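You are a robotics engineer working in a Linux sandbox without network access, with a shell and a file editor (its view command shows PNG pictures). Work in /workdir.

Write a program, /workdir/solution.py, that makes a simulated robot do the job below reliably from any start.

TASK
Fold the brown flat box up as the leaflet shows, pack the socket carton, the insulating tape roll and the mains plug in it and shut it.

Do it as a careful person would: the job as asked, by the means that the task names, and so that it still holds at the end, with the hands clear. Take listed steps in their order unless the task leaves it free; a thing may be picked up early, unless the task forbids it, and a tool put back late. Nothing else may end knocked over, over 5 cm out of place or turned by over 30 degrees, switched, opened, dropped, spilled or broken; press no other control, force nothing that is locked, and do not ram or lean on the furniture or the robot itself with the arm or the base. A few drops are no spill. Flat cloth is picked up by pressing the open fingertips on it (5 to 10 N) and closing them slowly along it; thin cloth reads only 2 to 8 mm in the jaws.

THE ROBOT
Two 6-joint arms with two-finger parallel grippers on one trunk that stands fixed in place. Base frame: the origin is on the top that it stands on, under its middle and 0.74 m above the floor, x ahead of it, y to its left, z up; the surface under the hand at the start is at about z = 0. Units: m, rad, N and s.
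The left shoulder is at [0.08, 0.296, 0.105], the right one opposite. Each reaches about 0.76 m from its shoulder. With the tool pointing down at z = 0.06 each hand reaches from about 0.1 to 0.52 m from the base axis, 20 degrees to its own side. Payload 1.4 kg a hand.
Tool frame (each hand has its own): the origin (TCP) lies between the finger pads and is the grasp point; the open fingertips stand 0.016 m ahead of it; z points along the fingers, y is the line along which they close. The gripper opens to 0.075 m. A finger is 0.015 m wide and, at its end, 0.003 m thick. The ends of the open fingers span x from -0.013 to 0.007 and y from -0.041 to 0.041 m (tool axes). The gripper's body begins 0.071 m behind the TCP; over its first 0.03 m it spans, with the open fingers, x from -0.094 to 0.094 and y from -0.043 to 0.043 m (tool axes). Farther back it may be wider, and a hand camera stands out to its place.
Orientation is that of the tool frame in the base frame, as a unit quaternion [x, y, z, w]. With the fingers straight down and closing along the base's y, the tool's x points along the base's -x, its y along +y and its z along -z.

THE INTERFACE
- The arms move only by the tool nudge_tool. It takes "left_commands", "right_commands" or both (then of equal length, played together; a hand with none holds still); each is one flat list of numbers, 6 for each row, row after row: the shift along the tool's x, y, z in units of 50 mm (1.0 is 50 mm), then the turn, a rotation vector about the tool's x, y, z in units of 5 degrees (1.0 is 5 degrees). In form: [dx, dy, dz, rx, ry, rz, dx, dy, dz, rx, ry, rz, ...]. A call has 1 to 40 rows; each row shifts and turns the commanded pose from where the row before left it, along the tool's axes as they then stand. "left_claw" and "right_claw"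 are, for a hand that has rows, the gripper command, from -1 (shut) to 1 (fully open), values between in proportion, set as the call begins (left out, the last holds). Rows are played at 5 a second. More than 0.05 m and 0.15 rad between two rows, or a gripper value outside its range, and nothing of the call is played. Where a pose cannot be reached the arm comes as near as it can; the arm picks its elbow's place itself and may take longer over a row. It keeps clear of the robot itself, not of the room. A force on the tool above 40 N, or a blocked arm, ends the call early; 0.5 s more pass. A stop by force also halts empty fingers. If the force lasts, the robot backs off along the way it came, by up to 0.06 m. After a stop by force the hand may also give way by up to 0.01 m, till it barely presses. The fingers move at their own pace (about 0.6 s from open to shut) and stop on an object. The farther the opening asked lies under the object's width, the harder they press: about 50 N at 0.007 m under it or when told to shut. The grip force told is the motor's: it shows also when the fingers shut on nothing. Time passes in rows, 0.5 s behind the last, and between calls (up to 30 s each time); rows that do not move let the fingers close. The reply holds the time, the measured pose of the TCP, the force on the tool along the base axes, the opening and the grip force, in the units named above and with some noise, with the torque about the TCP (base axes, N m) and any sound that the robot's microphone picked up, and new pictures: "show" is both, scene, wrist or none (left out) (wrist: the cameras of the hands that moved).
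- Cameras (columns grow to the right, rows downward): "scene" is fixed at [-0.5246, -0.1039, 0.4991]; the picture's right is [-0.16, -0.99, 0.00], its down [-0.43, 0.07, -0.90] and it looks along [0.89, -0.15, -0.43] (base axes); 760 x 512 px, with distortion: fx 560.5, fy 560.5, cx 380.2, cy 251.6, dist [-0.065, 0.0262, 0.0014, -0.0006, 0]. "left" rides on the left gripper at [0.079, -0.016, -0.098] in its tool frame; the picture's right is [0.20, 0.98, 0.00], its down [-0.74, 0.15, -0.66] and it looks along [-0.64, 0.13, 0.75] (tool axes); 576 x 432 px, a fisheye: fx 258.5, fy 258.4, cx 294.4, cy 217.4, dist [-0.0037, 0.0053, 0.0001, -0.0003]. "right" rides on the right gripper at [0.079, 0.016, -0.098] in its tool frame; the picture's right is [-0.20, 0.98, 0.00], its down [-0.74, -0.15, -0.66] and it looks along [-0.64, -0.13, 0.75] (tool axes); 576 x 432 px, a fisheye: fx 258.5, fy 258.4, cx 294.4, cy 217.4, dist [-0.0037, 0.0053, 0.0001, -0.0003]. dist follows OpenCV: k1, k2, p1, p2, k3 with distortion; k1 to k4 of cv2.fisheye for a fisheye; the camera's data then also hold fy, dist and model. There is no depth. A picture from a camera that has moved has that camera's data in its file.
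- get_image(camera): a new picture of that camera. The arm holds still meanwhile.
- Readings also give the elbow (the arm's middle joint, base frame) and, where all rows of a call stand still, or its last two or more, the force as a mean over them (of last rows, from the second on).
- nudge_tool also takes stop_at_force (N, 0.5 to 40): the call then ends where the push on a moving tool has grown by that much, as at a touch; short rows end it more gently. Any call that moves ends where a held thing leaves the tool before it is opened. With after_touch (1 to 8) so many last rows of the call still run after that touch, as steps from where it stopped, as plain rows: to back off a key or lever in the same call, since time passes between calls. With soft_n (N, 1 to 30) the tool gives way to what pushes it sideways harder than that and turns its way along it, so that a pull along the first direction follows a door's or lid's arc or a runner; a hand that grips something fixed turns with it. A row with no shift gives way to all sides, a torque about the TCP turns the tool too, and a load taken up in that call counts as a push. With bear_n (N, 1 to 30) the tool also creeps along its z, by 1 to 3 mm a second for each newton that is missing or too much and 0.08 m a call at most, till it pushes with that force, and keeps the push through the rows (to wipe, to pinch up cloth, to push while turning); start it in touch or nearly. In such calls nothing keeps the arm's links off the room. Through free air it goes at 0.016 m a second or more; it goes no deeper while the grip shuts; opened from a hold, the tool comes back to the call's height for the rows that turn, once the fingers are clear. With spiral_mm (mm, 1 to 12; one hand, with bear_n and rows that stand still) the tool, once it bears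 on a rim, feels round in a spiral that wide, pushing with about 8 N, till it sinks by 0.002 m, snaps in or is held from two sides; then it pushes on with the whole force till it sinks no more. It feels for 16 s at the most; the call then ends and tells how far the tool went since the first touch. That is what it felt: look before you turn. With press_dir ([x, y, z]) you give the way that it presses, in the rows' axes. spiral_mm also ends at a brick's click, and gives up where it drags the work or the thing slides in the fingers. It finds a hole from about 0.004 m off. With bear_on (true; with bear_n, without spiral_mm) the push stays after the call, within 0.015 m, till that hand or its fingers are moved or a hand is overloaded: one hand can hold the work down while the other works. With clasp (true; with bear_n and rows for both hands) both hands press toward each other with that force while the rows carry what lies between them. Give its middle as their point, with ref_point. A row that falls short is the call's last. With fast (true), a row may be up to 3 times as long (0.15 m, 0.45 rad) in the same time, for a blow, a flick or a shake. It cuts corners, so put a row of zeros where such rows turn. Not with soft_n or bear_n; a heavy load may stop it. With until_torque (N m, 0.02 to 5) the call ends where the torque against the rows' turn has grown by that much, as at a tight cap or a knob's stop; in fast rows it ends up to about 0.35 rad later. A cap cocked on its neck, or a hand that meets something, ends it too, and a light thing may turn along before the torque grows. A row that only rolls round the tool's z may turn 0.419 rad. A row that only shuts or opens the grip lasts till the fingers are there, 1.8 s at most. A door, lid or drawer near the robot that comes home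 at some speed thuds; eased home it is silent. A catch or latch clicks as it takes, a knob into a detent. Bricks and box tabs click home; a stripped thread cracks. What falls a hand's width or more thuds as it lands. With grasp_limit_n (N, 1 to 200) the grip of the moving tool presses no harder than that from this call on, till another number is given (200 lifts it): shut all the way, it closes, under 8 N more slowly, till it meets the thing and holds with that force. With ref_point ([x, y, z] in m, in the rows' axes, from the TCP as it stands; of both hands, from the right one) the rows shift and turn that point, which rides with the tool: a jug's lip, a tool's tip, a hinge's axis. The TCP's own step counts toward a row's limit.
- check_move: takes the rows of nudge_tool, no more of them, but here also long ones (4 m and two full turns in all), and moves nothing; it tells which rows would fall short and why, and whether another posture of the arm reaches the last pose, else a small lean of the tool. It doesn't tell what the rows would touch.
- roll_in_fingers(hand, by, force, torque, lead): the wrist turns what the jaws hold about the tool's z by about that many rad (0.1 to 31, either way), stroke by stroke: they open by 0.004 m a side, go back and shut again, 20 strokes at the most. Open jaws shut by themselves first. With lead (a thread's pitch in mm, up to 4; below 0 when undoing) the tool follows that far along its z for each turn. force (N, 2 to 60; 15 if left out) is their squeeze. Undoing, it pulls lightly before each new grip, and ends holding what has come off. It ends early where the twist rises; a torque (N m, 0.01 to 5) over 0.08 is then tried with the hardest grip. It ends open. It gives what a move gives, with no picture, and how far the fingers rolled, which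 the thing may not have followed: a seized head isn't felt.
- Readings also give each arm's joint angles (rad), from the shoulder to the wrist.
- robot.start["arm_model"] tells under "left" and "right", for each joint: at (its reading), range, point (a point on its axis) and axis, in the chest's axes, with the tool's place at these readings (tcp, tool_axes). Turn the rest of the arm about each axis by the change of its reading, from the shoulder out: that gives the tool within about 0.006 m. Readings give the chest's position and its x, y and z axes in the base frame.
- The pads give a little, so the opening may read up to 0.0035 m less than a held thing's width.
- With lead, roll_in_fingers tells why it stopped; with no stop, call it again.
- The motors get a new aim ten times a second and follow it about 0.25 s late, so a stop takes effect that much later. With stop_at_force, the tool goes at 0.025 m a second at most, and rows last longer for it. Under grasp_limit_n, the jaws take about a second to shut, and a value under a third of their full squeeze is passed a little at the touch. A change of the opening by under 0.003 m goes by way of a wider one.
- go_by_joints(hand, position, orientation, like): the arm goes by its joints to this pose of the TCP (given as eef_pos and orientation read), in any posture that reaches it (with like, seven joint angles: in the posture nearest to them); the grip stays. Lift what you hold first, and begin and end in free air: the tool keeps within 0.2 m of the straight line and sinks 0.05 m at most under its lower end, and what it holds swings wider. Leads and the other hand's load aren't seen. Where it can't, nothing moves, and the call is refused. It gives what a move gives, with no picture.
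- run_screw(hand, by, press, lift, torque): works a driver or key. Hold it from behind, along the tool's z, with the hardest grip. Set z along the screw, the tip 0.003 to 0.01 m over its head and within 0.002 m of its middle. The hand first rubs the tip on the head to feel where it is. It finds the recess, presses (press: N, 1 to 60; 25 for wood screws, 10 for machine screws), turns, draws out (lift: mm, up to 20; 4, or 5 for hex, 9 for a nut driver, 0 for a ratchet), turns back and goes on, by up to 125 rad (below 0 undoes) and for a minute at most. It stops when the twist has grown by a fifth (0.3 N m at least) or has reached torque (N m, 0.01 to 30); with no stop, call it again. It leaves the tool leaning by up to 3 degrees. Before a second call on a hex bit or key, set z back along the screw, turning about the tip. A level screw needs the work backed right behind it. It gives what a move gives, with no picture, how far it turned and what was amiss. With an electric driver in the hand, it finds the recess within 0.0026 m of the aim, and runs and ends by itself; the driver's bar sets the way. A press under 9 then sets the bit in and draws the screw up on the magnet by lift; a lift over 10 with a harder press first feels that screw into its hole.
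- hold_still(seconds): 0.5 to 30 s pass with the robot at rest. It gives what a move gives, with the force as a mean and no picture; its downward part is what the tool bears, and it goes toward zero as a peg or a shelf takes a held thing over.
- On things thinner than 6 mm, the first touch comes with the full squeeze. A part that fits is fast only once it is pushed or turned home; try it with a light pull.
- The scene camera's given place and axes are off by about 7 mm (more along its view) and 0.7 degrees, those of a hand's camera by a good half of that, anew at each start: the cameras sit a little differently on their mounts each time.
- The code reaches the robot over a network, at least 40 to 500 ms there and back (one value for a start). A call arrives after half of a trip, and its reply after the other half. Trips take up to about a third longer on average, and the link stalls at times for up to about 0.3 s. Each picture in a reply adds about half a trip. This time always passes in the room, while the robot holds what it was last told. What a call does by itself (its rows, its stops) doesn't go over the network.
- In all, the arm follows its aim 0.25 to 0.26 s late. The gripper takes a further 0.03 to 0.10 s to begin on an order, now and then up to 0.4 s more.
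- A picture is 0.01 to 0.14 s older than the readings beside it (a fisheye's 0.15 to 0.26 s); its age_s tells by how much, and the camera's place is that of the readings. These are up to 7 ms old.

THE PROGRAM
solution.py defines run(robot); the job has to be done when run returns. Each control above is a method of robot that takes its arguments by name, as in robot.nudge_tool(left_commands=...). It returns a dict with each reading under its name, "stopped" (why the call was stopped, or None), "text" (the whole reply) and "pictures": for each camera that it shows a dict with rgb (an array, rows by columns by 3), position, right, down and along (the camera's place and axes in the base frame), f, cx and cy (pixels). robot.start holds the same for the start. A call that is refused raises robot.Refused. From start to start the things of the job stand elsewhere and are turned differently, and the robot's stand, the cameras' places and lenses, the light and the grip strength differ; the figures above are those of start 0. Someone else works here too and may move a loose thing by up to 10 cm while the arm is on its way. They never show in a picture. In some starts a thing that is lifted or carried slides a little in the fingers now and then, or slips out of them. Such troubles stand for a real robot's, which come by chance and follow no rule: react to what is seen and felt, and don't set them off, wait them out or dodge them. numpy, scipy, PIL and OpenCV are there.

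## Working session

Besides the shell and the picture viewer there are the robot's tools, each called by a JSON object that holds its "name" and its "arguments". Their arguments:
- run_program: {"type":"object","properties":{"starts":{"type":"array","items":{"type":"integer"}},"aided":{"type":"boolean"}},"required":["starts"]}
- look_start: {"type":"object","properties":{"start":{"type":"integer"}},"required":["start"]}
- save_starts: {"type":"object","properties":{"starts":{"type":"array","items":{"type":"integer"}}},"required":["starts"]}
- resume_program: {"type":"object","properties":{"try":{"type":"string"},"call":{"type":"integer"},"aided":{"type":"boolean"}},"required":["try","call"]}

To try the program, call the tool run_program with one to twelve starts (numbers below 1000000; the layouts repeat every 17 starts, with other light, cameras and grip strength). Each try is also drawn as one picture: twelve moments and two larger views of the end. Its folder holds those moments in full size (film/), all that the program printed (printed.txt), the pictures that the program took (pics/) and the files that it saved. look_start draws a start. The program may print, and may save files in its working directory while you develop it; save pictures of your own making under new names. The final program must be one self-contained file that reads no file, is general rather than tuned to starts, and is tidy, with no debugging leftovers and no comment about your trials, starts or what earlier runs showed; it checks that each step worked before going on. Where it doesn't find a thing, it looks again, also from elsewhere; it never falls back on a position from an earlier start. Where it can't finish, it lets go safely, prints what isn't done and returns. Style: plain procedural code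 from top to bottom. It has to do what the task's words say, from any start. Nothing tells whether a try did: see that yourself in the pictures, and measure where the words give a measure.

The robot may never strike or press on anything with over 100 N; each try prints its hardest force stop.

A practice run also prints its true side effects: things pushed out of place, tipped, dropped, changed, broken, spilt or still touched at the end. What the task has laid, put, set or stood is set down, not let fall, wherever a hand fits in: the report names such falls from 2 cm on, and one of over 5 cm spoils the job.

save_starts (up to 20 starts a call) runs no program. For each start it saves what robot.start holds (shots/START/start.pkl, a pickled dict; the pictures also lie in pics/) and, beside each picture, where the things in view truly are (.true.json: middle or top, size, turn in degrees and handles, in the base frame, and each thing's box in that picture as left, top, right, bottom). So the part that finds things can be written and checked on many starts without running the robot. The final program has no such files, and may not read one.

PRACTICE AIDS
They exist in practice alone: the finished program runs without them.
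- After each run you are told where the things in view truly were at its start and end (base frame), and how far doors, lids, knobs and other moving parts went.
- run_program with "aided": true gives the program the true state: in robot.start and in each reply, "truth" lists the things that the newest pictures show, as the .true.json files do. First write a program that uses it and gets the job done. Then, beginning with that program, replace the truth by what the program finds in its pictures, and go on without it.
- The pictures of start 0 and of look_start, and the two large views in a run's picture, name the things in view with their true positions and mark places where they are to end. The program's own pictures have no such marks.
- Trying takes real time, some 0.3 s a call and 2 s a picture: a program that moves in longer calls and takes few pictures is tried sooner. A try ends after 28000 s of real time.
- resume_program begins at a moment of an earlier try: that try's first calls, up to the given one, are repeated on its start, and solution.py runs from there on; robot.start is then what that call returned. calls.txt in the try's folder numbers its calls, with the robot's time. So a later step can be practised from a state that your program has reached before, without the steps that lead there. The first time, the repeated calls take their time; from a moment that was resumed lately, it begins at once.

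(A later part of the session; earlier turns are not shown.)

```bash
cd /workdir && cat src/50_model.py src/55_fit.py src/75_lid.py src/80_pack.py; cat mk fin; cat dev/e3.py
```

```text
# ---------------------------------------------------------------- the box as hinged panels
# Box frame: origin under the middle of the floor, x toward the right side, y toward the lid.
# A panel: its parent, a point on its hinge, the hinge's axis and its outline on the flat blank.

def strip(near, far, near_half, far_half):
    return [(-near_half, near), (near_half, near), (far_half, far), (-far_half, far)]


PANELS = {
    "floor": (None, (0, 0), X, strip(-61.5, 61.5, 91.5, 91.5)),
    "front wall": ("floor", (0, -61.5), -X, strip(-61.5, -106.5, 91.5, 91.5)),
    "wall top": ("front wall", (0, -106.5), -X, strip(-106.5, -113.5, 89.5, 89.5)),
    "inner wall": ("wall top", (0, -113.5), -X, strip(-113.5, -156, 89.5, 87)),
    "back wall": ("floor", (0, 61.5), X, strip(61.5, 106.5, 91.5, 91.5)),
    "lid": ("back wall", (0, 106.5), X, strip(106.5, 220, 87.5, 87.5)),
    "flap": ("lid", (0, 220), X, strip(220, 258, 83, 71)),
}
PLACE = ("x", "y", "yaw")
END = {1: "right ", -1: "left "}
for end, prefix in END.items():
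    for part, parent, hinge, axis, corners in (
            ("side", "floor", (91.5, 0), -end * Y, [(91.5, -58.5), (137, -58.5), (137, 58.5), (91.5, 58.5)]),
            ("front ear", prefix + "side", (0, -58.3), -X,
             [(94.5, -58.3), (94.5, -115.7), (125, -115.7), (135.5, -96), (135.5, -58.3)]),
            ("back ear", prefix + "side", (0, 58.3), X,
             [(94.5, 58.3), (135.3, 58.3), (135.1, 93), (125, 112.2), (94.5, 112.2)]),
            ("wing", "lid", (86, 0), -end * Y,
             [(86, 112.2), (100.5, 120), (113, 133), (124.4, 155), (124.4, 200.5), (86, 215.6)])):
        PANELS[prefix + part] = (parent, (end * hinge[0], hinge[1]), axis, [(end * x, y) for x, y in corners])


def panel_poses(angles):
    """For each panel, what takes its points from the flat blank to the box folded by these angles."""
    poses = {None: np.eye(4)}
    for name, (parent, hinge, axis, _) in PANELS.items():
        poses[name] = poses[parent] @ turn(axis, angles.get(name, 0), (*hinge, 1.5))
    return poses


def box_place():
    return np.array([state["box"][key] for key in PLACE])


def box_frame():
    return on_table(*box_place())


def at_box(hand, point, along, camera_side, opening=0, finger=-Z, force=(0, 0, 0)):
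    """A pose given in the box frame. With open jaws, the point is the tip of the finger on the named side."""
    pose = aim(point, along, camera_side)
    pose = box_frame() @ pose @ shift(-np.sign(pose[:3, 1] @ finger) * opening / 2 * Y)
    CHECK(hand, pose, opening)
    return pressing(hand, pose, box_frame()[:3, :3] @ force)


def fingertip(hand, finger):
    """Where the tip of the finger on the named side has got to, in the box frame."""
    tips = apply(inv(box_frame()) @ true_pose(hand), np.outer((0.5, -0.5), read_opening(hand) * Y))
    return tips[np.argmax(tips @ finger)]


def card_mesh():
    """The panels as arrays: their rings for drawing, their bounding lines, and points along their edges."""
    rings, bounds, edges = [], [], []
    for index, (_, _, _, corners) in enumerate(PANELS.values()):
        corners = np.c_[cv2.convexHull(np.float32(corners))[:, 0], np.full(len(corners), 1.5)]
        ahead = np.roll(corners, -1, axis=0)
        ring = np.concatenate([np.linspace(a, b, 2 + int(norm(b - a) / 25))[:-1] for a, b in zip(corners, ahead)])
        rings.append([np.pad(ring, ((0, 28 - len(ring)), (0, 0)), "edge") + z * Z for z in (-1.5, 0, 1.5)])
        outward = np.cross(unit(ahead - corners), Z)
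        bounds.append(np.resize(np.c_[outward[:, :2], -np.sum(outward * corners, axis=1)], (6, 3)))
        points, directions = edge_points(corners, 6)
        edges.append(np.c_[np.full(len(points), index), points, directions])
    edges = np.concatenate(edges)
    return np.array(rings), np.array(bounds), edges[:, 0].astype(int), edges[:, 1:4], edges[:, 4:]


RINGS, BOUNDS, EDGE_PANEL, EDGE_POINT, EDGE_DIRECTION = card_mesh()


def cover_score(view, poses):
    """How much card colour the panels cover in the picture, less the green that they cover."""
    rings = RINGS @ poses[:, None, :3, :3].swapaxes(2, 3) + poses[:, None, None, :3, 3]
    mask = np.zeros(view["card"].shape, np.uint8)
    for ring in np.round(8 * project(view, rings)).astype(np.int32).reshape(-1, RINGS.shape[2], 2):
        cv2.fillPoly(mask, [ring], 1, shift=3)
    return cv2.mean(view["card"], mask)[0] * cv2.countNonZero(mask)


def edge_score(view, poses):
    """How well the panels' visible edges lie on steps of brightness."""
    eye, back = view["pose"][:3, 3], inv(poses)
    rotations = poses[EDGE_PANEL, :3, :3]
    points = (rotations @ EDGE_POINT[..., None])[..., 0] + poses[EDGE_PANEL, :3, 3]
    directions = (rotations @ EDGE_DIRECTION[..., None])[..., 0]
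    near = (back[:, :3, :3] @ eye + back[:, :3, 3])[:, None]
    far = (points + 4 * unit(eye - points)) @ back[:, :3, :3].swapaxes(1, 2) + back[:, None, :3, 3]
    part = (near[..., 2:] - 1.5) / (near[..., 2:] - far[..., 2:] + 1e-9)
    crossing = (near + part * (far - near))[..., :2] @ BOUNDS[..., :2].swapaxes(1, 2) + BOUNDS[:, None, :, 2]
    seen = ~np.any((crossing.max(axis=2) < 0) & (part[..., 0] > 0) & (part[..., 0] < 1), axis=0)
    faces = points[seen] + np.array([-1.5, 1.5])[:, None, None] * rotations[seen, :, 2]
    pixels = project(view, faces)
    along = unit(project(view, faces + directions[seen]) - pixels)
    slope = sample(view["slope"], pixels)
    across = np.abs(slope[..., 0] * along[..., 1] - slope[..., 1] * along[..., 0])
    lengthwise = np.abs(np.sum(slope[..., :2] * along, axis=-1))
    return np.sum(slope[..., 2] * (across / (across + lengthwise + 0.03) - 0.25))


def box_score(views, box):
    frame = on_table(box["x"], box["y"], box["yaw"])
    poses = frame @ np.array(list(panel_poses(box).values())[1:])
    score = 0
    for view in views:
        pixel_size = norm(view["pose"][:3, 3] - frame[:3, 3]) / view["focal"][0]
        score += cover_score(view, poses) * pixel_size + edge_score(view, poses) * 8 / max(pixel_size, 1)
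    return score


def variants(box, name, change, spans):
    """The box with one value changed; also with the next panel keeping its direction, if that is being fitted too."""
    changed = {**box, name: box[name] + change}
    followers = [child for child in spans if child in PANELS and PANELS[child][0] == name and
                 PANELS[child][2] @ PANELS[name][2]]
    boxes = [changed] + [{**changed, child: box[child] - change} for child in followers]
    return [box for box in boxes if all(-5 < box[key] < 125 for key in spans if key in PANELS)]


def fit_box(views, box, spans):
    """Fit the box's place and the named folds to the pictures; spans tells how far each may be off."""
    best = box_score(views, box)
    for share, count in ((1, 8), (0.5, 6), (0.15, 3), (0.05, 2)):
        for name, span in spans.items():
            reach = max(span * share, 0.6 if name in PLACE else 2)
            steps = count if name in PLACE else max(count // 2, int(reach / 3.5))
            for trial in [v for change in np.linspace(-reach, reach, 2 * steps) for v in variants(box, name, change, spans)]:
                score = box_score(views, trial)
                if score > best + 0.3 * abs(trial[name] - box[name]):
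                    best, box = score, trial
    return dict(box)


def see_box(folds=None, cameras=CAMERAS):
    """Bring the box's place and the named folds up to date from new pictures; search widely if it has moved."""
    views = [take_view(camera) for camera in cameras]
    before = state["box"]
    box = fit_box(views, before, {**(folds or {}), "x": 10, "y": 10, "yaw": 4})
    if any(abs(box[key] - before[key]) > limit for key, limit in zip(PLACE, (9, 9, 3.5))):
        shapes = [apply(pose, ring) for pose, ring in zip(list(panel_poses(before).values())[1:], RINGS[:, 1])]
        place, _ = find_footprint(views, shapes, before["yaw"] + np.arange(-60, 61, 4))
        guesses = [{**before, **dict(zip(PLACE, guess))} for guess in (place, [box[key] for key in PLACE])]
        guesses = [fit_box(views, guess, {"x": 30, "y": 30, "yaw": 12}) for guess in guesses]
        box = max(guesses, key=lambda guess: box_score(views, guess))
        box = fit_box(views, box, {**(folds or {}), "x": 10, "y": 10, "yaw": 4})
    state["box"] = box
    FIT(folds or ())


def look_pose(hand, y=0):
    """High over the box, with the hand camera looking down on the point that lies so far toward the lid."""
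    outward = (apply(box_frame(), y * Y) - SHOULDER[hand]) * (1, 1, 0)
    point = SHOULDER[hand] + unit(outward) * np.clip(norm(outward) - 130, 240, 400)
    return at_height(aim(point, leaning(outward, 25), -outward), 150)


def look(folds=None, hands=HANDS, y=0):
    withdraw({hand: look_pose(hand, y) for hand in hands})
    see_box(folds)



# ---------------------------------------------------------------- the back wall, the wings and the flap
# The right hand holds the box by its front wall while the left hand works on the lid.

WALL_GRIP = aim([-20, -58, 14], leaning(X, 30), -X)
LID_PLACE = (305, -170, -3)
WING_BENDS = [(45, 50), (45, 100), (45, 158), (38, 110), (35, 85)]
FLAP_BENDS = [(28, 45), (14, 90), (6, 121), (10, 100), (14, 72)]
# A tab of the lid: the box's place, the pinch on the flat blank, the angles of back wall and tab, the least result.
TABS = {
    "right wing": ((300, -140, 28), aim([113, 183, 1.5], [-sin(25), -cos(25), 0], -X), WING_BENDS, 74),
    "left wing": (LID_PLACE, aim([-113, 183, 1.5], [sin(18), -cos(18), 0], X), WING_BENDS, 74),
    "flap": (LID_PLACE, aim([30, 238, 1.5], [sin(48), -cos(48), 0], -X), FLAP_BENDS, 55),
}


def leave_box():
    move({"right": [true_pose("right")]})
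    set_jaws("right", 26)
    rise("right", height=75)


def take_box(place):
    """Pinch the front wall, unless the right hand holds it already, and slide the box to a place."""
    for attempt in range(4):
        if holds_wall():
            slide_box("right", WALL_GRIP, place)
            ANG("slid", "right")
            return move({"right": [pressing("right", at_height(goal_pose("right"), WALL_GRIP[2, 3]), -6 * Z)]})
        if attempt:
            leave_box()
            look()
        travel({"right": [box_frame() @ shift(60 * Z) @ WALL_GRIP], "left": [look_pose("left", 110)]}, {"right": 34})
        move({"right": [box_frame() @ WALL_GRIP]})
        set_jaws("right", 0)
        ANG("grip", "right")
    raise GiveUp("the box could not be taken by its front wall")


def at_back(angle, out, above, push=0):
    """The left fingertips under the lid, so far out from the back wall's crease."""
    panel = panel_poses({"back wall": angle})["back wall"]
    return at_box("left", apply(panel, [-10, 61.5 + out, above]), leaning(-Y, 55), -X, force=push * panel[:3, 2])


def raise_lid(attempt):
    """Tip the box a little so that a finger gets under the lid, and swing lid and back wall upright."""
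    take_box(LID_PLACE)
    level = goal_pose("right")
    travel({"left": [at_back(0, 228, 90)]}, {"left": 0})
    move({"right": [box_frame() @ turn(X, 8 + 3 * attempt, (0, -63, 0)) @ WALL_GRIP]}, 60)
    move({"left": [at_back(0, 222, 5), at_back(0, 182, 5)]})
    ANG("under", *HANDS)
    move({"right": [level], "left": [at_back(8, 180, 0)]}, 40)
    move({"left": [at_back(angle, 178, -2, 1) for angle in (20, 40, 60, 80, 97)]})
    ANG("top", "left")
    move({"left": [at_back(angle, 178, -4) for angle in (80, 60, 35)] + [at_back(30, 228, 0), at_back(42, 228, 0)]})
    state["box"]["back wall"] = 35
    look({"back wall": 40, "lid": 6}, ["left"], 110)
    return state["box"]["back wall"] > 24


def at_tab(name, wall, angle, back=0):
    panel = panel_poses({"back wall": wall, "lid": state["box"]["lid"], name: angle})[name]
    return box_frame() @ panel @ TABS[name][1] @ shift(-back * Z)


def fold_tab(name, attempt):
    """Pinch a wing or the flap, roll it round its crease and hold it there a while."""
    place, _, bends, least = TABS[name]
    take_box(place)
    now = state["box"]["back wall"], state["box"][name]
    travel({"left": [shift(55 * Z) @ at_tab(name, *now, 60), at_tab(name, *now, 50)]}, {"left": 36})
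    move({"left": [at_tab(name, *now)]})
    if set_jaws("left", 0) > 0.9:
        ANG("pinch", "left")
        move({"left": [at_tab(name, *bend) for bend in bends[:3] if bend[1] > now[1]]}, 60)
        ANG("top", "left")
        wait(30)
        move({"left": [at_tab(name, *bend) for bend in bends[3:]]}, 60)
        now = state["box"]["back wall"], state["box"][name] = bends[-1]
    set_jaws("left", 24)
    move({"left": [at_tab(name, *now, 55)]})
    ANG("off", "left")
    look({"back wall": 15, name: 90, "lid": 5}, ["left"], 110)
    return state["box"][name] > least


# ---------------------------------------------------------------- packing

PACK_PLACE = (290, -5, 90)
BERTHS = {CARTON: (-56, 90), TAPE: (-2, 0), PLUG: (54, 90)}


def berth_pose(name):
    """A thing's place on the box's floor; the row is mirrored if the things come from the other sides."""
    x, yaw = BERTHS[name]
    return box_frame() @ on_table(x * state["row"], 0, yaw)


def is_packed(name, slack=180):
    """Whether a thing lies inside the box and, along the row, this near to its place."""
    point = np.r_[state["items"][name][:2], 0]
    return outside_box(point) < -14 and abs((point - berth_pose(name)[:3, 3]) @ box_frame()[:3, 0]) < slack


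def pack(attempt):
    """Turn the box so that both hands reach into it over its sides, and lay the things on its floor."""
    state.setdefault("row", 1 if state["items"][CARTON][1] < state["items"][PLUG][1] else -1)
    for count in range(10):
        inside = list(filter(is_packed, BERTHS))
        missing = [name for name in BERTHS if not is_packed(name, 180 if attempt or count > 6 else 16)]
        if not missing:
            return True
        if box_is_at(PACK_PLACE):
            name, berth = missing[0], berth_pose(missing[0])
            spots = sorted(free_spots(name, PARKING, 45), key=lambda spot: abs(spot[1]))
            carry(name, [(*berth[:2, 3], 3, heading(berth[:3, 0]))] + spots, 54)
        else:
            take_box(PACK_PLACE)
            leave_box()
        look()
        views = [take_view(hand) for hand in HANDS]
        for name in BERTHS:
            if (name in inside or is_packed(name)) and not see_item(name, views):
                find_item(name)
    return False


# ---------------------------------------------------------------- shutting

SHUT_PLACE = (305, -110, 22)


def at_lid(wall, lid, out, above, lean=55, opening=0, push=0):
    """A left fingertip at the lid's outside, so far out from its crease."""
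    panel = panel_poses({"back wall": wall, "lid": lid})["lid"]
    point = apply(panel, [25, 106.5 + out, above])
    return at_box("left", point, leaning(-Y, lean), -X, opening, -Y, push * panel[:3, 2])


def at_corner(lid, push=0, brace=0):
    """The open left hand astride the lid's crease: one finger on the lid, the other behind the back wall."""
    lean = np.interp(lid, [50, 56, 68, 90], [53, 47, 36.5, 17])
    return at_box("left", [25, 66, 26], leaning(-Y, lean), -X, OPEN, Y, push * leaning(-Y, 90 - lid) - brace * Y)


def at_wall_top(z, down=0, brace=0, y=-54):
    return at_box("right", [-35, y, z], leaning(Y, 28), Y, force=(0, brace, -down))


def at_flap(lid, flap, before, push=0):
    """The right fingertips before the flap's outside."""
    panel = panel_poses({"back wall": 90, "lid": lid, "flap": flap})["flap"]
    return at_box("right", apply(panel, [15, 248, -before]), leaning(Y, 55) + 0.45 * X, -X, force=push * panel[:3, 2])


def swing_lid():
    """With the box held down by its front wall, bring the lid over till its wings enter the box."""
    rest_wall, rest_lid = state["box"]["back wall"], state["box"]["lid"]
    stages = [(30, 0, 98, 55, 0, 1, 1), (60, 3, 85, 55, 0, 1, 3), (70, 3, 75, 55, OPEN, 1, 3), (88, 10, 62, 55, OPEN, 4, 6),
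              (90, 25, 60, 52, OPEN, 5, 5), (90, 40, 60, 50, OPEN, 5, 3), (90, 54, 59, 48, OPEN, 5, 1)]
    way_in = [at_lid(0, 0, 160, 150), at_lid(0, 0, 160, 50), at_lid(0, 0, 140, 8), at_lid(0, 0, 100, 8)]
    if rest_lid > 22:
        stages = [(wall, min(rest_lid, 54), 60, 52, OPEN, push, 3) for wall, push in ((rest_wall, 0), (80, 2), (90, 3))]
        way_in = [shift(z * Z) @ at_lid(*stages[0][:3], -25, 52, OPEN) for z in (70, 0)]
    travel({"right": [at_wall_top(78)], "left": way_in[:1]}, {"right": 0, "left": stages[0][4]})
    move({"right": [at_wall_top(52), at_wall_top(50, 5), at_wall_top(50, 20)]}, 60)
    move({"left": way_in[1:]})
    ANG("under", *HANDS)
    for wall, lid, out, lean, opening, push, brace in stages:
        move({"left": [at_lid(wall, lid, out, -1, lean, opening, push)], "right": [at_wall_top(50, 20, brace)]},
             60, {"left": opening})
        ANG(str((wall, lid)), *HANDS)
    move({"right": [at_wall_top(52), at_wall_top(62, y=-114)]}, 60)
    travel({"right": [at_box("right", [-10, -105, 55], -Z, -X)]})


def is_tucked():
    lid, flap = state["box"]["lid"], state["box"]["flap"]
    return lid > 75 and lid + flap > 148


def tuck_flap(attempt):
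    """Bend the flap in and lower the lid a little; tell whether the flap then hangs behind the front wall."""
    move({"left": [at_corner(53, 5 - min(attempt, 1) * 3)], "right": [at_flap(60, 100, 50)]}, 60)
    state["box"].update({"back wall": 90, "lid": 53})
    see_box({"lid": 25, "flap": 40})
    if is_tucked():
        return True
    start = state["box"]["lid"]
    move({"right": [at_flap(start, state["box"]["flap"], before) for before in (15, 2)]}, 60)
    ANG("touch", *HANDS)
    for lid, flap, down, push in ((start + 2, 90, 3, 3), (60, 102, 3, 6), (66, 105, 5, 6), (73, 104, 6, 6)):
        move({"left": [at_corner(lid, down, 0.7 * push)], "right": [at_flap(lid, flap, 2, push)]}, 40)
        ANG(str((round(lid), flap)), *HANDS)
    move({"left": [at_corner(75, 6, 4), at_corner(75, 6), at_corner(73, 5)],
          "right": [at_flap(73, 102, 2, 5), at_flap(72, 98, 2), at_flap(68, 100, 45)]}, 60)
    ANG("off", "left")
    state["box"].update(lid=75, flap=85)
    see_box({"lid": 15, "flap": 30})
    return is_tucked()


def shut(attempt):
    """Swing the lid over, tuck its flap in, and hold it down a while so that its creases set."""
    travel({"left": [at_height(rest_pose("left"), 140)]})
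    take_box(SHUT_PLACE)
    leave_box()
    swing_lid()
    if any(map(tuck_flap, range(4))):
        move({"left": [at_corner(92, 12)]}, 40)
        ANG("down", "left")
        wait(25)
        move({"left": [at_corner(90)]}, 40)
        state["box"].update(lid=88, flap=90)
    move({"left": [shift(box_frame()[:3, :3] @ [0, 40, 80]) @ true_pose("left")]}, 40)
    rise("right", height=110)
    rest("right")
    wait(10)
    look({"back wall": 50, "lid": 50, "flap": 50})
    return state["box"]["back wall"] + state["box"]["lid"] > 172


#!/bin/bash
# usage: ./mk exp_file [mark.pkl ...]
cd /workdir
e=$1; shift
cat src/[1-8]*.py dev/dbg.py > solution.py
if [ -n "$1" ]; then
  echo "BLOB = {}" >> solution.py
  for p in "$@"; do
    n=$(basename $p .pkl); n=${n#m}
    t=$(grep "^MARK .* $n t " $(dirname $p)/log.txt | tail -1 | awk '{print $NF}')
    echo "BLOB[$t] = '$(gzip -c $p | base64 -w0)'" >> solution.py
  done
fi
cat $e >> solution.py
python3 -m py_compile solution.py
#!/usr/bin/env python3
# build the clean solution.py
import glob,re
s=''.join(open(f).read().strip('\n')+'\n\n\n' for f in sorted(glob.glob('/workdir/src/[1-8]*.py')))
s=''.join(l for l in s.splitlines(True) if not re.match(r'\s*(DEBUG|CHECK|ANG|FIT|ITEM|MARK|SNAP)\(',l))
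s=s.replace(' as refusal:',':')
s=re.sub(r'\n{4,}','\n\n\n',s).rstrip('\n')+'\n'
assert not re.search(r'\b(DEBUG|CHECK|ANG|FIT|ITEM|MARK|SNAP|TRUE_PLACE|TRUTH)\b',s)
compile(s,'solution.py','exec');open('/workdir/solution.py','w').write(s);print(len(s.splitlines()),'lines')
```

```bash
cd /workdir && cat dev/dbg.py; cat sm nm sec; ls runs/102_start104; cat runs/102_start104/printed.txt; cat runs/102_start111/printed.txt; cp solution.py dev/solution_102.py
```

```text
import pickle, builtins, time, traceback
np.set_printoptions(precision=1, suppress=True, linewidth=200)
SHORT = {"left side": "Ls", "right side": "Rs", "left front ear": "Lf", "right front ear": "Rf", "left back ear": "Lb", "right back ear": "Rb",
         "front wall": "fw", "wall top": "wt", "inner wall": "iw", "back wall": "bw", "lid": "lid", "left wing": "Lw", "right wing": "Rw", "flap": "fl"}
TNAME = {n: "brown flat box " + {"left wing": "left lid wing", "right wing": "right lid wing", "flap": "lid flap"}.get(n, n) for n in SHORT}
TNAME.update({CARTON: CARTON, TAPE: "insulating tape roll", PLUG: PLUG})
TRUTH = {}
CALLS = [0]
def DEBUG(*a):
    with open("log.txt", "a") as f:
        builtins.print(*a, file=f)

class Spy:
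    def __init__(self, robot):
        self.r = robot; self.start = robot.start; self.Refused = robot.Refused
        self.note(robot.start)
    def note(self, r):
        for t in r.get("truth", []):
            old = TRUTH.get(t["name"])
            if old and not t["name"].startswith("brown flat box ") and "centre" in t and norm(np.subtract(t["centre"], old["centre"])) > 0.02:
                DEBUG("   ~", CALLS[0], t["name"], old["centre"], "->", t["centre"], t.get("tilt") or "")
            if old and "leaflet" in t["name"] and norm(np.subtract(t["centre"], old["centre"])) > 0.0012:
                DEBUG("   L", CALLS[0], "since", old["call"], old["centre"], "->", t["centre"], t.get("yaw"), r.get("left_eef_pos"), r.get("right_eef_pos"), [f.name for f in traceback.extract_stack()[-9:-3]])
            TRUTH[t["name"]] = dict(t, call=CALLS[0])
    def __getattr__(self, name):
        def call(**kw):
            CALLS[0] += 1
            r = getattr(self.r, name)(**kw)
            self.note(r)
            odd = [(k, v) for k, v in r.items() if not k.startswith(("left_", "right_", "chest", "time", "text", "pictures", "truth", "left joints", "right joints", "stops so")) and v]
            if odd: DEBUG("   !", CALLS[0], str(odd)[:260])
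            return r
        return call

def light(v): return {k: x for k, x in v.items() if not (isinstance(x, np.ndarray) and x.size > 100)}
_make_view = make_view
def make_view(name, picture):
    v = _make_view(name, picture)
    with open("views.pkl", "ab") as f:
        pickle.dump(dict(light(v), call=CALLS[0], truth=dict(TRUTH), box=dict(state.get("box", {})), gauge=state.get("gauge", np.eye(4))), f)
    return v

def TRUE_PLACE(name="brown flat box"):
    if name not in TRUTH: return np.zeros(3)
    b = TRUTH[name]
    F = state.get("gauge", np.eye(4)) @ on_table(1000 * b["centre"][0], 1000 * b["centre"][1], b.get("yaw", 0))
    return np.r_[F[:2, 3], heading(F[:3, 0])]
_survey = survey
def survey():
    views = _survey()
    if TRUTH:
        state["gauge"] = np.eye(4); DEBUG("gauge", change_of_place(TRUE_PLACE(), box_place()))
        state["gauge"] = box_frame() @ inv(on_table(*TRUE_PLACE()))
    return views
def ITEM(name, score):
    DEBUG("  item", CALLS[0], name, state["items"][name], "%.2f" % score, *(["err", change_of_place(TRUE_PLACE(TNAME[name]), state["items"][name])] if TRUTH else []))
def NOW(n):
    return TRUTH[TNAME[n]]["now"] if TNAME[n] in TRUTH else 0
def ANG(tag="", *hands):
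    s = ""
    for h in hands:
        B = box_frame()
        s += " %s[%.0f %.0f %.1f] F[%.0f %.0f %.0f] o%.1f" % (h[0], *(inv(B) @ true_pose(h))[:3, 3], *(B[:3, :3].T @ state["reply"][h + "_ft_force"]), read_opening(h))
    last = state.setdefault("last", {})
    new = [n for n in SHORT if abs(NOW(n) - last.get(n, 0)) > 1.5]
    off = change_of_place(box_place(), TRUE_PLACE()) if TRUTH else np.zeros(3)
    tilt = TRUTH.get("brown flat box", {}).get("tilt")
    DEBUG(CALLS[0], tag + s, "|", " ".join("%s=%.0f%s" % (SHORT[n], NOW(n), "" if TRUTH[TNAME[n]]["call"] == CALLS[0] else "?") for n in new), "off %s" % off.round() if np.abs(off).max() > 2.5 else "", "tilt %s" % tilt if tilt else "")
    for n in new: last[n] = NOW(n)
def FINE():
    a = [NOW(n) for n in FRONT]
    tab = apply(panel_poses(dict(zip(FRONT, a)))["inner wall"], [0, -159.3, 1.5])
    return " g%.0f <%.1f %.1f %.1f tab %.1f %.1f>" % (state["reply"]["right_grasp_force"], *a, *tab[1:])
def FIT(names):
    DEBUG(CALLS[0], "fit", box_place(), *(["err", change_of_place(TRUE_PLACE(), box_place())] if TRUTH else []), " ".join("%s=%.0f" % (SHORT[n], state["box"][n]) + ("(%.0f)" % NOW(n) if TRUTH else "") for n in names if n in SHORT))
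def MARK(name):
    st = {k: v for k, v in state.items() if k not in ("robot", "reply")}
    st["sightings"] = [(light(s[0]), *s[1:]) for s in st["sightings"]]
    with open("m%d.pkl" % CALLS[0], "wb") as f:
        pickle.dump((st, TRUTH, CALLS[0]), f)
    DEBUG("MARK", name, CALLS[0], "t", state["reply"].get("time"))
def RESUME(robot):
    import base64, gzip
    st, tr, n = pickle.loads(gzip.decompress(base64.b64decode(BLOB[min(BLOB, key=lambda t: abs(t - robot.start.get("time", 0)))])))
    TRUTH.update(tr); CALLS[0] = n
    state.update(st); state["robot"] = Spy(robot); state["reply"] = robot.start; state["last"] = {}
    if "left_eef_pos" not in robot.start: wait(0.5)
def SNAP(*names):
    return [take_view(n) for n in names or CAMERAS]

from scipy.spatial import ConvexHull
def pieces(hand, o):
    out = []
    for s in (1, -1):
        L = [(0, -6, 2.9), (-25, -25, 6), (-52, -50, 16), (-75, -60, 24)]
        for a, b in zip(L, L[1:]):
            out.append([(x, s * (o / 2 + y), z) for z, x0, t in (a, b) for x in (x0, 7) for y in (0, t)])
    out.append([(x, y, z) for x in (-95, 7) for y in (-43, 43) for z in (-72, -105)])
    out.append([(-44 + 30 * cos(a), 30 * sin(a), z) for a in range(0, 360, 45) for z in (-105, -215)])
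    out.append([(84 + x, -16 * SIGN[hand] + y, -120 + z) for x in (-14, 14) for y in (-14, 14) for z in (-14, 14)])
    return [np.array(p, float) for p in out]
def cloud(ps):
    return np.concatenate([(p[:, None] * t + p[None] * (1 - t)).reshape(-1, 3) for p in ps for t in (0.25, 0.5)])
def CHECK(hand, pose, opening=0):
    if not reachable(hand, pose): DEBUG("   ?", hand, (inv(box_frame()) @ pose)[:3, 3].round(), "unreachable", " ".join("%.2f" % q for q in inverse(hand, pose)[0]))


def print(*a):
    DEBUG("PRINT", *a); builtins.print(*a)
_begin, _run, _do_step = begin, run, do_step
def begin(robot):
    RESUME(robot) if "BLOB" in globals() else _begin(Spy(robot))
def do_step(step, arguments):
    index = [s[1:] for s in STEPS].index((step, *arguments))
    if index < state.get("step", 0) or index > globals().get("LAST", 99): return True
    state["step"] = index
    def logged(*a):
        MARK(step.__name__ + str(a))
        if a[-1] >= globals().get("TRIES", 9): raise EOFError
        return step(*a)
    return _do_step(logged, arguments)
def run(robot):
    try:
        _run(robot)
        MARK("end")
    except EOFError: pass
    except Exception:
        DEBUG(traceback.format_exc()[-700:])
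#!/bin/bash
# sm NNN : one-line summary per start
for d in /workdir/runs/$1*; do
echo "$(basename $d): $(grep -E '^MARK [a-z_]*\(' $d/log.txt | grep -vE '[( ]0,?\) ' | sed -E 's/^MARK //; s/ t [0-9.]+//' | tr '\n' ' ') | $(grep -E '^PRINT|Error' $d/log.txt | cut -c7-90 | tr '\n' ' ') $(grep '^MARK' $d/log.txt | tail -1 | cut -c6-)"
done
#!/bin/bash
# near misses
for d in /workdir/runs/$1*; do echo "$(basename $d) drags $(grep -c ^drag $d/log.txt) carries $(grep -c ^carry $d/log.txt) unseen $(grep -c unseen $d/log.txt) tucks $(grep -c ' touch ' $d/log.txt) milk $(grep -c ' milk' $d/log.txt) press $(grep -c ' press ' $d/log.txt) puts $(./sec $(basename $d) pack | grep ' put ' | sed -E 's/.*put ([^]]*]).*/\1/' | tr '\n' ' ')"; grep -E '^   [!?]' $d/log.txt | grep -vE 'click|would fall|right hand\): the held' | cut -c1-150 | head -4; done
#!/bin/bash
# sec RUNDIR 'step regex' : log lines of that step
awk -v p="$2" '/^MARK [a-z_]*\(/{on=($0~p)} on' /workdir/runs/$1/log.txt | cut -c1-${3:-170}
calls.txt
film
film.png
pics
printed.txt
solution.py
Not done: locking the front wall; raising the back wall; folding the right wing; folding the left wing; folding the flap; packing the three things; shutting the box
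Not done: creasing the front wall; locking the front wall; raising the back wall; folding the right wing; folding the left wing; folding the flap; packing the three things; shutting the box
```

View /workdir/runs/102_start111/film.png

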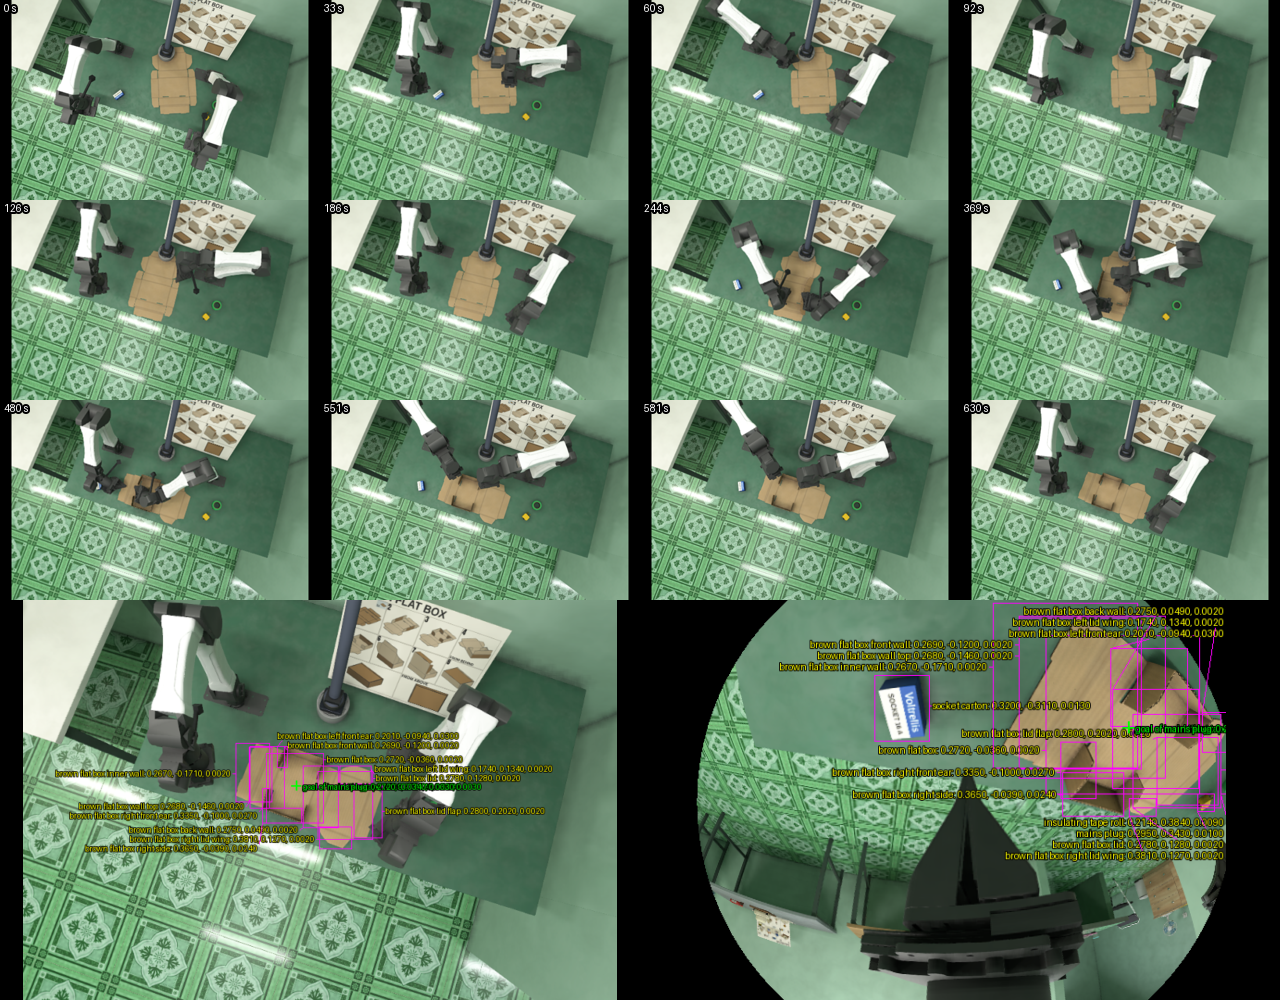

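```bash
cd /workdir && ./mk dev/e3.py && sed -n 170,235p runs/102_start111/calls.txt | cut -c1-220
```

```text
170 369.0 s hold_still
171 372.9 s nudge_tool
172 375.2 s nudge_tool
173 376.6 s nudge_tool
174 378.7 s nudge_tool
175 381.7 s nudge_tool
176 386.1 s nudge_tool
177 394.9 s hold_still
178 398.1 s nudge_tool
179 400.2 s nudge_tool
180 402.6 s nudge_tool
181 404.5 s nudge_tool
182 407.7 s nudge_tool
183 412.3 s nudge_tool
184 421.0 s hold_still
185 425.0 s nudge_tool
186 427.3 s nudge_tool
187 431.1 s nudge_tool
188 431.4 s get_image
189 431.8 s get_image
190 432.2 s get_image
191 438.0 s nudge_tool
192 439.4 s nudge_tool
193 441.2 s nudge_tool
194 444.6 s nudge_tool
195 448.0 s nudge_tool
196 449.8 s nudge_tool
197 451.3 s nudge_tool
198 453.7 s nudge_tool
199 455.1 s nudge_tool
200 455.3 s get_image
201 455.7 s get_image
202 456.0 s get_image
203 461.1 s nudge_tool
204 464.2 s nudge_tool
205 465.9 s nudge_tool
206 468.3 s nudge_tool
207 470.2 s nudge_tool
208 472.2 s nudge_tool
209 473.1 s nudge_tool
210 475.4 s nudge_tool
211 476.4 s nudge_tool
212 478.3 s nudge_tool
213 480.0 s nudge_tool
214 481.8 s nudge_tool
215 483.2 s nudge_tool
216 486.6 s nudge_tool
217 490.0 s nudge_tool
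218 491.3 s nudge_tool
219 491.6 s get_image
220 492.0 s get_image
221 492.3 s get_image
222 497.8 s nudge_tool
223 501.0 s nudge_tool
224 502.6 s nudge_tool
225 505.0 s nudge_tool
226 506.1 s nudge_tool
227 508.1 s nudge_tool
228 509.8 s nudge_tool
229 511.5 s nudge_tool
230 512.9 s nudge_tool
231 516.2 s nudge_tool
232 519.6 s nudge_tool
233 521.0 s nudge_tool
234 521.2 s get_image
235 521.6 s get_image
```

{"name": "run_program", "arguments": {"starts": [104,111,109,110], "aided": true}}

```text
start 104: the program ran to its end; ended at 1034 s after 472 calls; force stops 0; side effects: none; picture: runs/103_start104/film.png
truly, at the start (base frame, m): brown flat box middle [0.275, -0.038, 0.002], turned 93.0 degrees; socket carton middle [0.197, -0.431, 0.013], turned -90.0 degrees; brown flat box inside top [0.273, -0.038, 0.003], turned 93.0 degrees; insulating tape roll middle [0.09, 0.14, 0.009], turned -172.0 degrees; mains plug middle [0.232, 0.222, 0.01], turned 81.0 degrees; brown flat box left front ear middle [0.367, -0.147, 0.002], turned to -0.0 degrees (shut 90.0, open 0.0); brown flat box left side middle [0.28, -0.152, 0.002], turned to 0.0 degrees (shut 90.0, open 0.0); brown flat box right front ear middle [0.356, 0.081, 0.002], turned to -0.0 degrees (shut 90.0, open 0.0); brown flat box left back ear middle [0.197, -0.155, 0.002], turned to 0.0 degrees (shut 90.0, open 0.0); brown flat box right side middle [0.269, 0.076, 0.002], turned to 0.0 degrees (shut 90.0, open 0.0); brown flat box wall top middle [0.385, -0.032, 0.002], turned to -0.0 degrees (shut 90.0, open 0.0); brown flat box inner wall middle [0.41, -0.031, 0.002], turned to -0.0 degrees (shut 90.0, open 0.0); brown flat box front wall middle [0.359, -0.033, 0.002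], turned to -0.0 degrees (shut 90.0, open 0.0); brown flat box right back ear middle [0.186, 0.072, 0.002], turned to 0.0 degrees (shut 90.0, open 0.0); brown flat box left lid wing middle [0.114, -0.149, 0.002], turned to 0.0 degrees (shut 90.0, open 0.0); brown flat box back wall middle [0.191, -0.042, 0.002], turned to -0.0 degrees (shut 90.0, open 0.0)
truly, at the end (base frame, m): brown flat box middle [0.309, -0.113, 0.002], turned 21.0 degrees; brown flat box inside top [0.309, -0.112, 0.003], turned 21.0 degrees; brown flat box wall top middle [0.33, -0.168, 0.047], turned to 81.1 degrees (shut 90.0, open 0.0); brown flat box front wall middle [0.331, -0.171, 0.024], turned to 89.4 degrees (shut 90.0, open 0.0); brown flat box inner wall middle [0.328, -0.165, 0.025], turned to 97.9 degrees (shut 90.0, open 0.0); brown flat box lid flap middle [0.327, -0.16, 0.028], turned to 86.6 degrees (shut 90.0, open 0.0); brown flat box left lid wing middle [0.225, -0.14, 0.03], turned to 87.7 degrees (shut 90.0, open 0.0); brown flat box lid middle [0.307, -0.107, 0.046], turned to 92.9 degrees (shut 90.0, open 0.0); brown flat box left side middle [0.223, -0.146, 0.024], turned to 89.9 degrees (shut 90.0, open 0.0); brown flat box right side middle [0.395, -0.081, 0.024], turned to 89.9 degrees (shut 90.0, open 0.0); brown flat box back wall middle [0.287, -0.055, 0.024], turned to 87.2 degrees (shut 90.0, open 0.0)
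truly, parts that move: brown flat box left front ear turns from 90 (shut) to 0 (open) degrees: -0 at the start, -10.2 to 145 on the way, 89.6 at the end; brown flat box left side turns from 90 (shut) to 0 (open) degrees: 0 at the start, 0 to 139.3 on the way, 89.9 at the end; brown flat box right front ear turns from 90 (shut) to 0 (open) degrees: -0 at the start, -8.2 to 144.1 on the way, 89.6 at the end; brown flat box left back ear turns from 90 (shut) to 0 (open) degrees: 0 at the start, -10.2 to 154.9 on the way, 89.4 at the end; brown flat box right side turns from 90 (shut) to 0 (open) degrees: 0 at the start, 0 to 138.4 on the way, 89.9 at the end; brown flat box wall top turns from 90 (shut) to 0 (open) degrees: -0 at the start, -0 to 100.9 on the way, 81.1 at the end; brown flat box inner wall turns from 90 (shut) to 0 (open) degrees: -0 at the start, -0.1 to 110.6 on the way, 97.9 at the end; brown flat box front wall turns from 90 (shut) to 0 (open) degrees: -0 at the start, -0.1 to 91.5 on the way, 89.4 at the end
The box is folded, packed and shut.

start 111: the program ran to its end; ended at 646 s after 296 calls; force stops 0; side effects: none; picture: runs/103_start111/film.png
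truly, at the start (base frame, m): brown flat box middle [0.188, 0.106, 0.002], turned 110.0 degrees; socket carton middle [0.336, -0.192, 0.013], turned -35.0 degrees; brown flat box inside top [0.187, 0.106, 0.003], turned 110.0 degrees; insulating tape roll middle [0.214, 0.384, 0.009], turned -9.0 degrees; mains plug middle [0.295, 0.343, 0.01], turned 151.0 degrees; brown flat box inner wall middle [0.315, 0.153, 0.002], turned to 0.0 degrees (shut 90.0, open 0.0); brown flat box right front ear middle [0.23, 0.243, 0.002], turned to -0.0 degrees (shut 90.0, open 0.0); brown flat box wall top middle [0.291, 0.144, 0.002], turned to -0.0 degrees (shut 90.0, open 0.0); brown flat box front wall middle [0.267, 0.135, 0.002], turned to -0.0 degrees (shut 90.0, open 0.0); brown flat box right side middle [0.148, 0.213, 0.002], turned to 0.0 degrees (shut 90.0, open 0.0); brown flat box left front ear middle [0.309, 0.029, 0.002], turned to -0.0 degrees (shut 90.0, open 0.0); brown flat box left side middle [0.228, -0.001, 0.002], turned to 0.0 degrees (shut 90.0, open 0.0); brown flat box right back ear middle [0.07, 0.184, 0.002], turned to 0.0 degrees (shut 90.0, open 0.0); brown flat box back wall middle [0.109, 0.077, 0.002], turned to -0.0 degrees (shut 90.0, open 0.0); brown flat box left back ear middle [0.149, -0.03, 0.002], turned to 0.0 degrees (shut 90.0, open 0.0); brown flat box left lid wing middle [0.068, -0.049, 0.002], turned to 0.0 degrees (shut 90.0, open 0.0)
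truly, at the end (base frame, m): brown flat box middle [0.28, -0.039, 0.002], turned 0.0 degrees; socket carton middle [0.327, -0.326, 0.013], turned 24.0 degrees; brown flat box inside top [0.28, -0.037, 0.003], turned 0.0 degrees; insulating tape roll middle [0.214, 0.384, 0.009], turned -9.0 degrees; mains plug middle [0.295, 0.343, 0.01], turned 151.0 degrees; brown flat box lid flap middle [0.282, 0.199, 0.002], turned to 0.0 degrees (shut 90.0, open 0.0); brown flat box inner wall middle [0.279, -0.174, 0.002], turned to -0.5 degrees (shut 90.0, open 0.0); brown flat box wall top middle [0.279, -0.149, 0.002], turned to 0.6 degrees (shut 90.0, open 0.0); brown flat box lid middle [0.281, 0.124, 0.002], turned to 0.0 degrees (shut 90.0, open 0.0); brown flat box front wall middle [0.279, -0.123, 0.002], turned to 0.1 degrees (shut 90.0, open 0.0); brown flat box right front ear middle [0.345, -0.101, 0.027], turned to 83.8 degrees (shut 90.0, open 0.0); brown flat box right lid wing middle [0.385, 0.126, 0.002], turned to 0.3 degrees (shut 90.0, open 0.0); brown flat box left front ear middle [0.212, -0.099, 0.028], turned to 84.1 degrees (shut 90.0, open 0.0); brown flat box left lid wing middle [0.178, 0.128, 0.002], turned to 0.2 degrees (shut 90.0, open 0.0); brown flat box back wall middle [0.281, 0.045, 0.002], turned to -0.1 degrees (shut 90.0, open 0.0); brown flat box right side middle [0.374, -0.04, 0.024], turned to 83.4 degrees (shut 90.0, open 0.0)
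truly, parts that move: brown flat box inner wall turns from 90 (shut) to 0 (open) degrees: 0 at the start, -0.5 to 0 on the way, -0.5 at the end; brown flat box right front ear turns from 90 (shut) to 0 (open) degrees: -0 at the start, -10.4 to 141.8 on the way, 83.8 at the end; brown flat box wall top turns from 90 (shut) to 0 (open) degrees: -0 at the start, -0 to 0.6 on the way, 0.6 at the end; brown flat box front wall turns from 90 (shut) to 0 (open) degrees: -0 at the start, -0.1 to 0.1 on the way, 0.1 at the end; brown flat box right side turns from 90 (shut) to 0 (open) degrees: 0 at the start, 0 to 139.4 on the way, 83.4 at the end; brown flat box left front ear turns from 90 (shut) to 0 (open) degrees: -0 at the start, -10.4 to 142.1 on the way, 84.1 at the end; brown flat box left side turns from 90 (shut) to 0 (open) degrees: 0 at the start, 0 to 139.4 on the way, 81 at the end; brown flat box right back ear turns from 90 (shut) to 0 (open) degrees: 0 at the start, -10.4 to 156.3 on the way, 92.8 at the end
Not done: creasing the front wall; locking the front wall; raising the back wall; folding the right wing; folding the left wing; folding the flap; packing the three things; shutting the box

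start 109: the program ran to its end; ended at 1049 s after 506 calls; force stops 0; side effects: none; picture: runs/103_start109/film.png
truly, at the start (base frame, m): brown flat box middle [0.168, -0.098, 0.002], turned 78.0 degrees; socket carton middle [0.299, -0.312, 0.013], turned 133.0 degrees; brown flat box inside top [0.166, -0.097, 0.003], turned 78.0 degrees; insulating tape roll middle [0.193, 0.096, 0.009], turned -62.0 degrees; mains plug middle [0.187, 0.22, 0.01], turned 124.0 degrees; brown flat box left front ear middle [0.23, -0.227, 0.002], turned to -0.0 degrees (shut 90.0, open 0.0); brown flat box inner wall middle [0.301, -0.125, 0.002], turned to 0.0 degrees (shut 90.0, open 0.0); brown flat box wall top middle [0.276, -0.12, 0.002], turned to 0.0 degrees (shut 90.0, open 0.0); brown flat box front wall middle [0.251, -0.115, 0.002], turned to 0.0 degrees (shut 90.0, open 0.0); brown flat box left side middle [0.145, -0.21, 0.002], turned to -0.0 degrees (shut 90.0, open 0.0); brown flat box right front ear middle [0.276, -0.003, 0.002], turned to 0.0 degrees (shut 90.0, open 0.0); brown flat box right side middle [0.191, 0.014, 0.002], turned to -0.0 degrees (shut 90.0, open 0.0); brown flat box left back ear middle [0.063, -0.193, 0.002], turned to 0.0 degrees (shut 90.0, open 0.0); brown flat box back wall middle [0.085, -0.081, 0.002], turned to -0.0 degrees (shut 90.0, open 0.0); brown flat box right back ear middle [0.109, 0.031, 0.002], turned to 0.0 degrees (shut 90.0, open 0.0); brown flat box left lid wing middle [-0.015, -0.166, 0.002], turned to 0.0 degrees (shut 90.0, open 0.0)
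truly, at the end (base frame, m): brown flat box middle [0.295, -0.111, 0.002], turned 22.0 degrees; socket carton middle [0.244, -0.137, 0.016], turned 113.0 degrees; brown flat box inside top [0.295, -0.11, 0.003], turned 22.0 degrees; brown flat box wall top middle [0.318, -0.165, 0.047], turned to 80.9 degrees (shut 90.0, open 0.0); brown flat box front wall middle [0.319, -0.168, 0.024], turned to 89.4 degrees (shut 90.0, open 0.0); brown flat box lid flap middle [0.314, -0.158, 0.029], turned to 87.0 degrees (shut 90.0, open 0.0); brown flat box inner wall middle [0.316, -0.162, 0.025], turned to 98.1 degrees (shut 90.0, open 0.0); brown flat box left lid wing middle [0.213, -0.14, 0.03], turned to 87.6 degrees (shut 90.0, open 0.0); brown flat box lid middle [0.293, -0.105, 0.047], turned to 92.5 degrees (shut 90.0, open 0.0); brown flat box left side middle [0.211, -0.146, 0.024], turned to 89.8 degrees (shut 90.0, open 0.0); brown flat box right lid wing middle [0.375, -0.074, 0.03], turned to 87.7 degrees (shut 90.0, open 0.0); brown flat box right side middle [0.38, -0.076, 0.024], turned to 89.9 degrees (shut 90.0, open 0.0); brown flat box back wall middle [0.271, -0.053, 0.024], turned to 87.2 degrees (shut 90.0, open 0.0)
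truly, parts that move: brown flat box left front ear turns from 90 (shut) to 0 (open) degrees: -0 at the start, -13.2 to 140.8 on the way, 89.6 at the end; brown flat box inner wall turns from 90 (shut) to 0 (open) degrees: 0 at the start, 0 to 110.9 on the way, 98.1 at the end; brown flat box wall top turns from 90 (shut) to 0 (open) degrees: 0 at the start, 0 to 101 on the way, 80.9 at the end; brown flat box front wall turns from 90 (shut) to 0 (open) degrees: 0 at the start, -0.1 to 91.4 on the way, 89.4 at the end; brown flat box left side turns from 90 (shut) to 0 (open) degrees: -0 at the start, -0 to 140.7 on the way, 89.8 at the end; brown flat box right front ear turns from 90 (shut) to 0 (open) degrees: 0 at the start, -9.6 to 145.4 on the way, 89.6 at the end; brown flat box right side turns from 90 (shut) to 0 (open) degrees: -0 at the start, -0 to 139 on the way, 89.9 at the end; brown flat box left back ear turns from 90 (shut) to 0 (open) degrees: 0 at the start, -13.1 to 155.6 on the way, 89.8 at the end
The box is folded, packed and shut.

start 110: the program ran to its end; ended at 1084 s after 470 calls; force stops 0; side effects: none; picture: runs/103_start110/film.png
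truly, at the start (base frame, m): brown flat box middle [0.198, -0.221, 0.002], turned 85.0 degrees; socket carton middle [0.142, -0.53, 0.013], turned -156.0 degrees; brown flat box inside top [0.196, -0.221, 0.003], turned 85.0 degrees; insulating tape roll middle [0.13, 0.139, 0.009], turned 46.0 degrees; mains plug middle [0.203, -0.016, 0.01], turned -123.0 degrees; brown flat box inner wall middle [0.333, -0.233, 0.002], turned to 0.0 degrees (shut 90.0, open 0.0); brown flat box wall top middle [0.308, -0.231, 0.002], turned to -0.0 degrees (shut 90.0, open 0.0); brown flat box left front ear middle [0.274, -0.342, 0.002], turned to -0.0 degrees (shut 90.0, open 0.0); brown flat box front wall middle [0.282, -0.229, 0.002], turned to -0.0 degrees (shut 90.0, open 0.0); brown flat box right front ear middle [0.294, -0.115, 0.002], turned to -0.0 degrees (shut 90.0, open 0.0); brown flat box left side middle [0.188, -0.335, 0.002], turned to 0.0 degrees (shut 90.0, open 0.0); brown flat box right side middle [0.208, -0.108, 0.002], turned to 0.0 degrees (shut 90.0, open 0.0); brown flat box left back ear middle [0.105, -0.327, 0.002], turned to 0.0 degrees (shut 90.0, open 0.0); brown flat box back wall middle [0.114, -0.214, 0.002], turned to -0.0 degrees (shut 90.0, open 0.0); brown flat box right back ear middle [0.125, -0.1, 0.002], turned to 0.0 degrees (shut 90.0, open 0.0); brown flat box lid middle [0.035, -0.207, 0.002], turned to -0.0 degrees (shut 90.0, open 0.0)
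truly, at the end (base frame, m): brown flat box middle [0.303, -0.111, 0.002], turned 22.0 degrees; brown flat box wall top middle [0.325, -0.166, 0.047], turned to 82.8 degrees (shut 90.0, open 0.0); brown flat box front wall middle [0.326, -0.169, 0.024], turned to 89.4 degrees (shut 90.0, open 0.0); brown flat box inner wall middle [0.323, -0.162, 0.025], turned to 96.2 degrees (shut 90.0, open 0.0); brown flat box lid flap middle [0.322, -0.158, 0.027], turned to 86.0 degrees (shut 90.0, open 0.0); brown flat box left lid wing middle [0.22, -0.139, 0.029], turned to 87.7 degrees (shut 90.0, open 0.0); brown flat box lid middle [0.3, -0.105, 0.046], turned to 93.6 degrees (shut 90.0, open 0.0); brown flat box left side middle [0.218, -0.145, 0.024], turned to 89.8 degrees (shut 90.0, open 0.0); brown flat box right side middle [0.388, -0.078, 0.024], turned to 89.8 degrees (shut 90.0, open 0.0); brown flat box back wall middle [0.28, -0.053, 0.024], turned to 87.2 degrees (shut 90.0, open 0.0)
truly, parts that move: brown flat box inner wall turns from 90 (shut) to 0 (open) degrees: 0 at the start, -0.2 to 110.1 on the way, 96.2 at the end; brown flat box wall top turns from 90 (shut) to 0 (open) degrees: -0 at the start, -0 to 102.2 on the way, 82.8 at the end; brown flat box left front ear turns from 90 (shut) to 0 (open) degrees: -0 at the start, -8.4 to 146.4 on the way, 89.6 at the end; brown flat box front wall turns from 90 (shut) to 0 (open) degrees: -0 at the start, -0.1 to 91.4 on the way, 89.4 at the end; brown flat box right front ear turns from 90 (shut) to 0 (open) degrees: -0 at the start, -10.3 to 143 on the way, 89.7 at the end; brown flat box left side turns from 90 (shut) to 0 (open) degrees: 0 at the start, 0 to 138.5 on the way, 89.8 at the end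; brown flat box right side turns from 90 (shut) to 0 (open) degrees: 0 at the start, -0.1 to 139.4 on the way, 89.8 at the end; brown flat box left back ear turns from 90 (shut) to 0 (open) degrees: 0 at the start, -8.4 to 152.4 on the way, 89.4 at the end
The box is folded, packed and shut.
```

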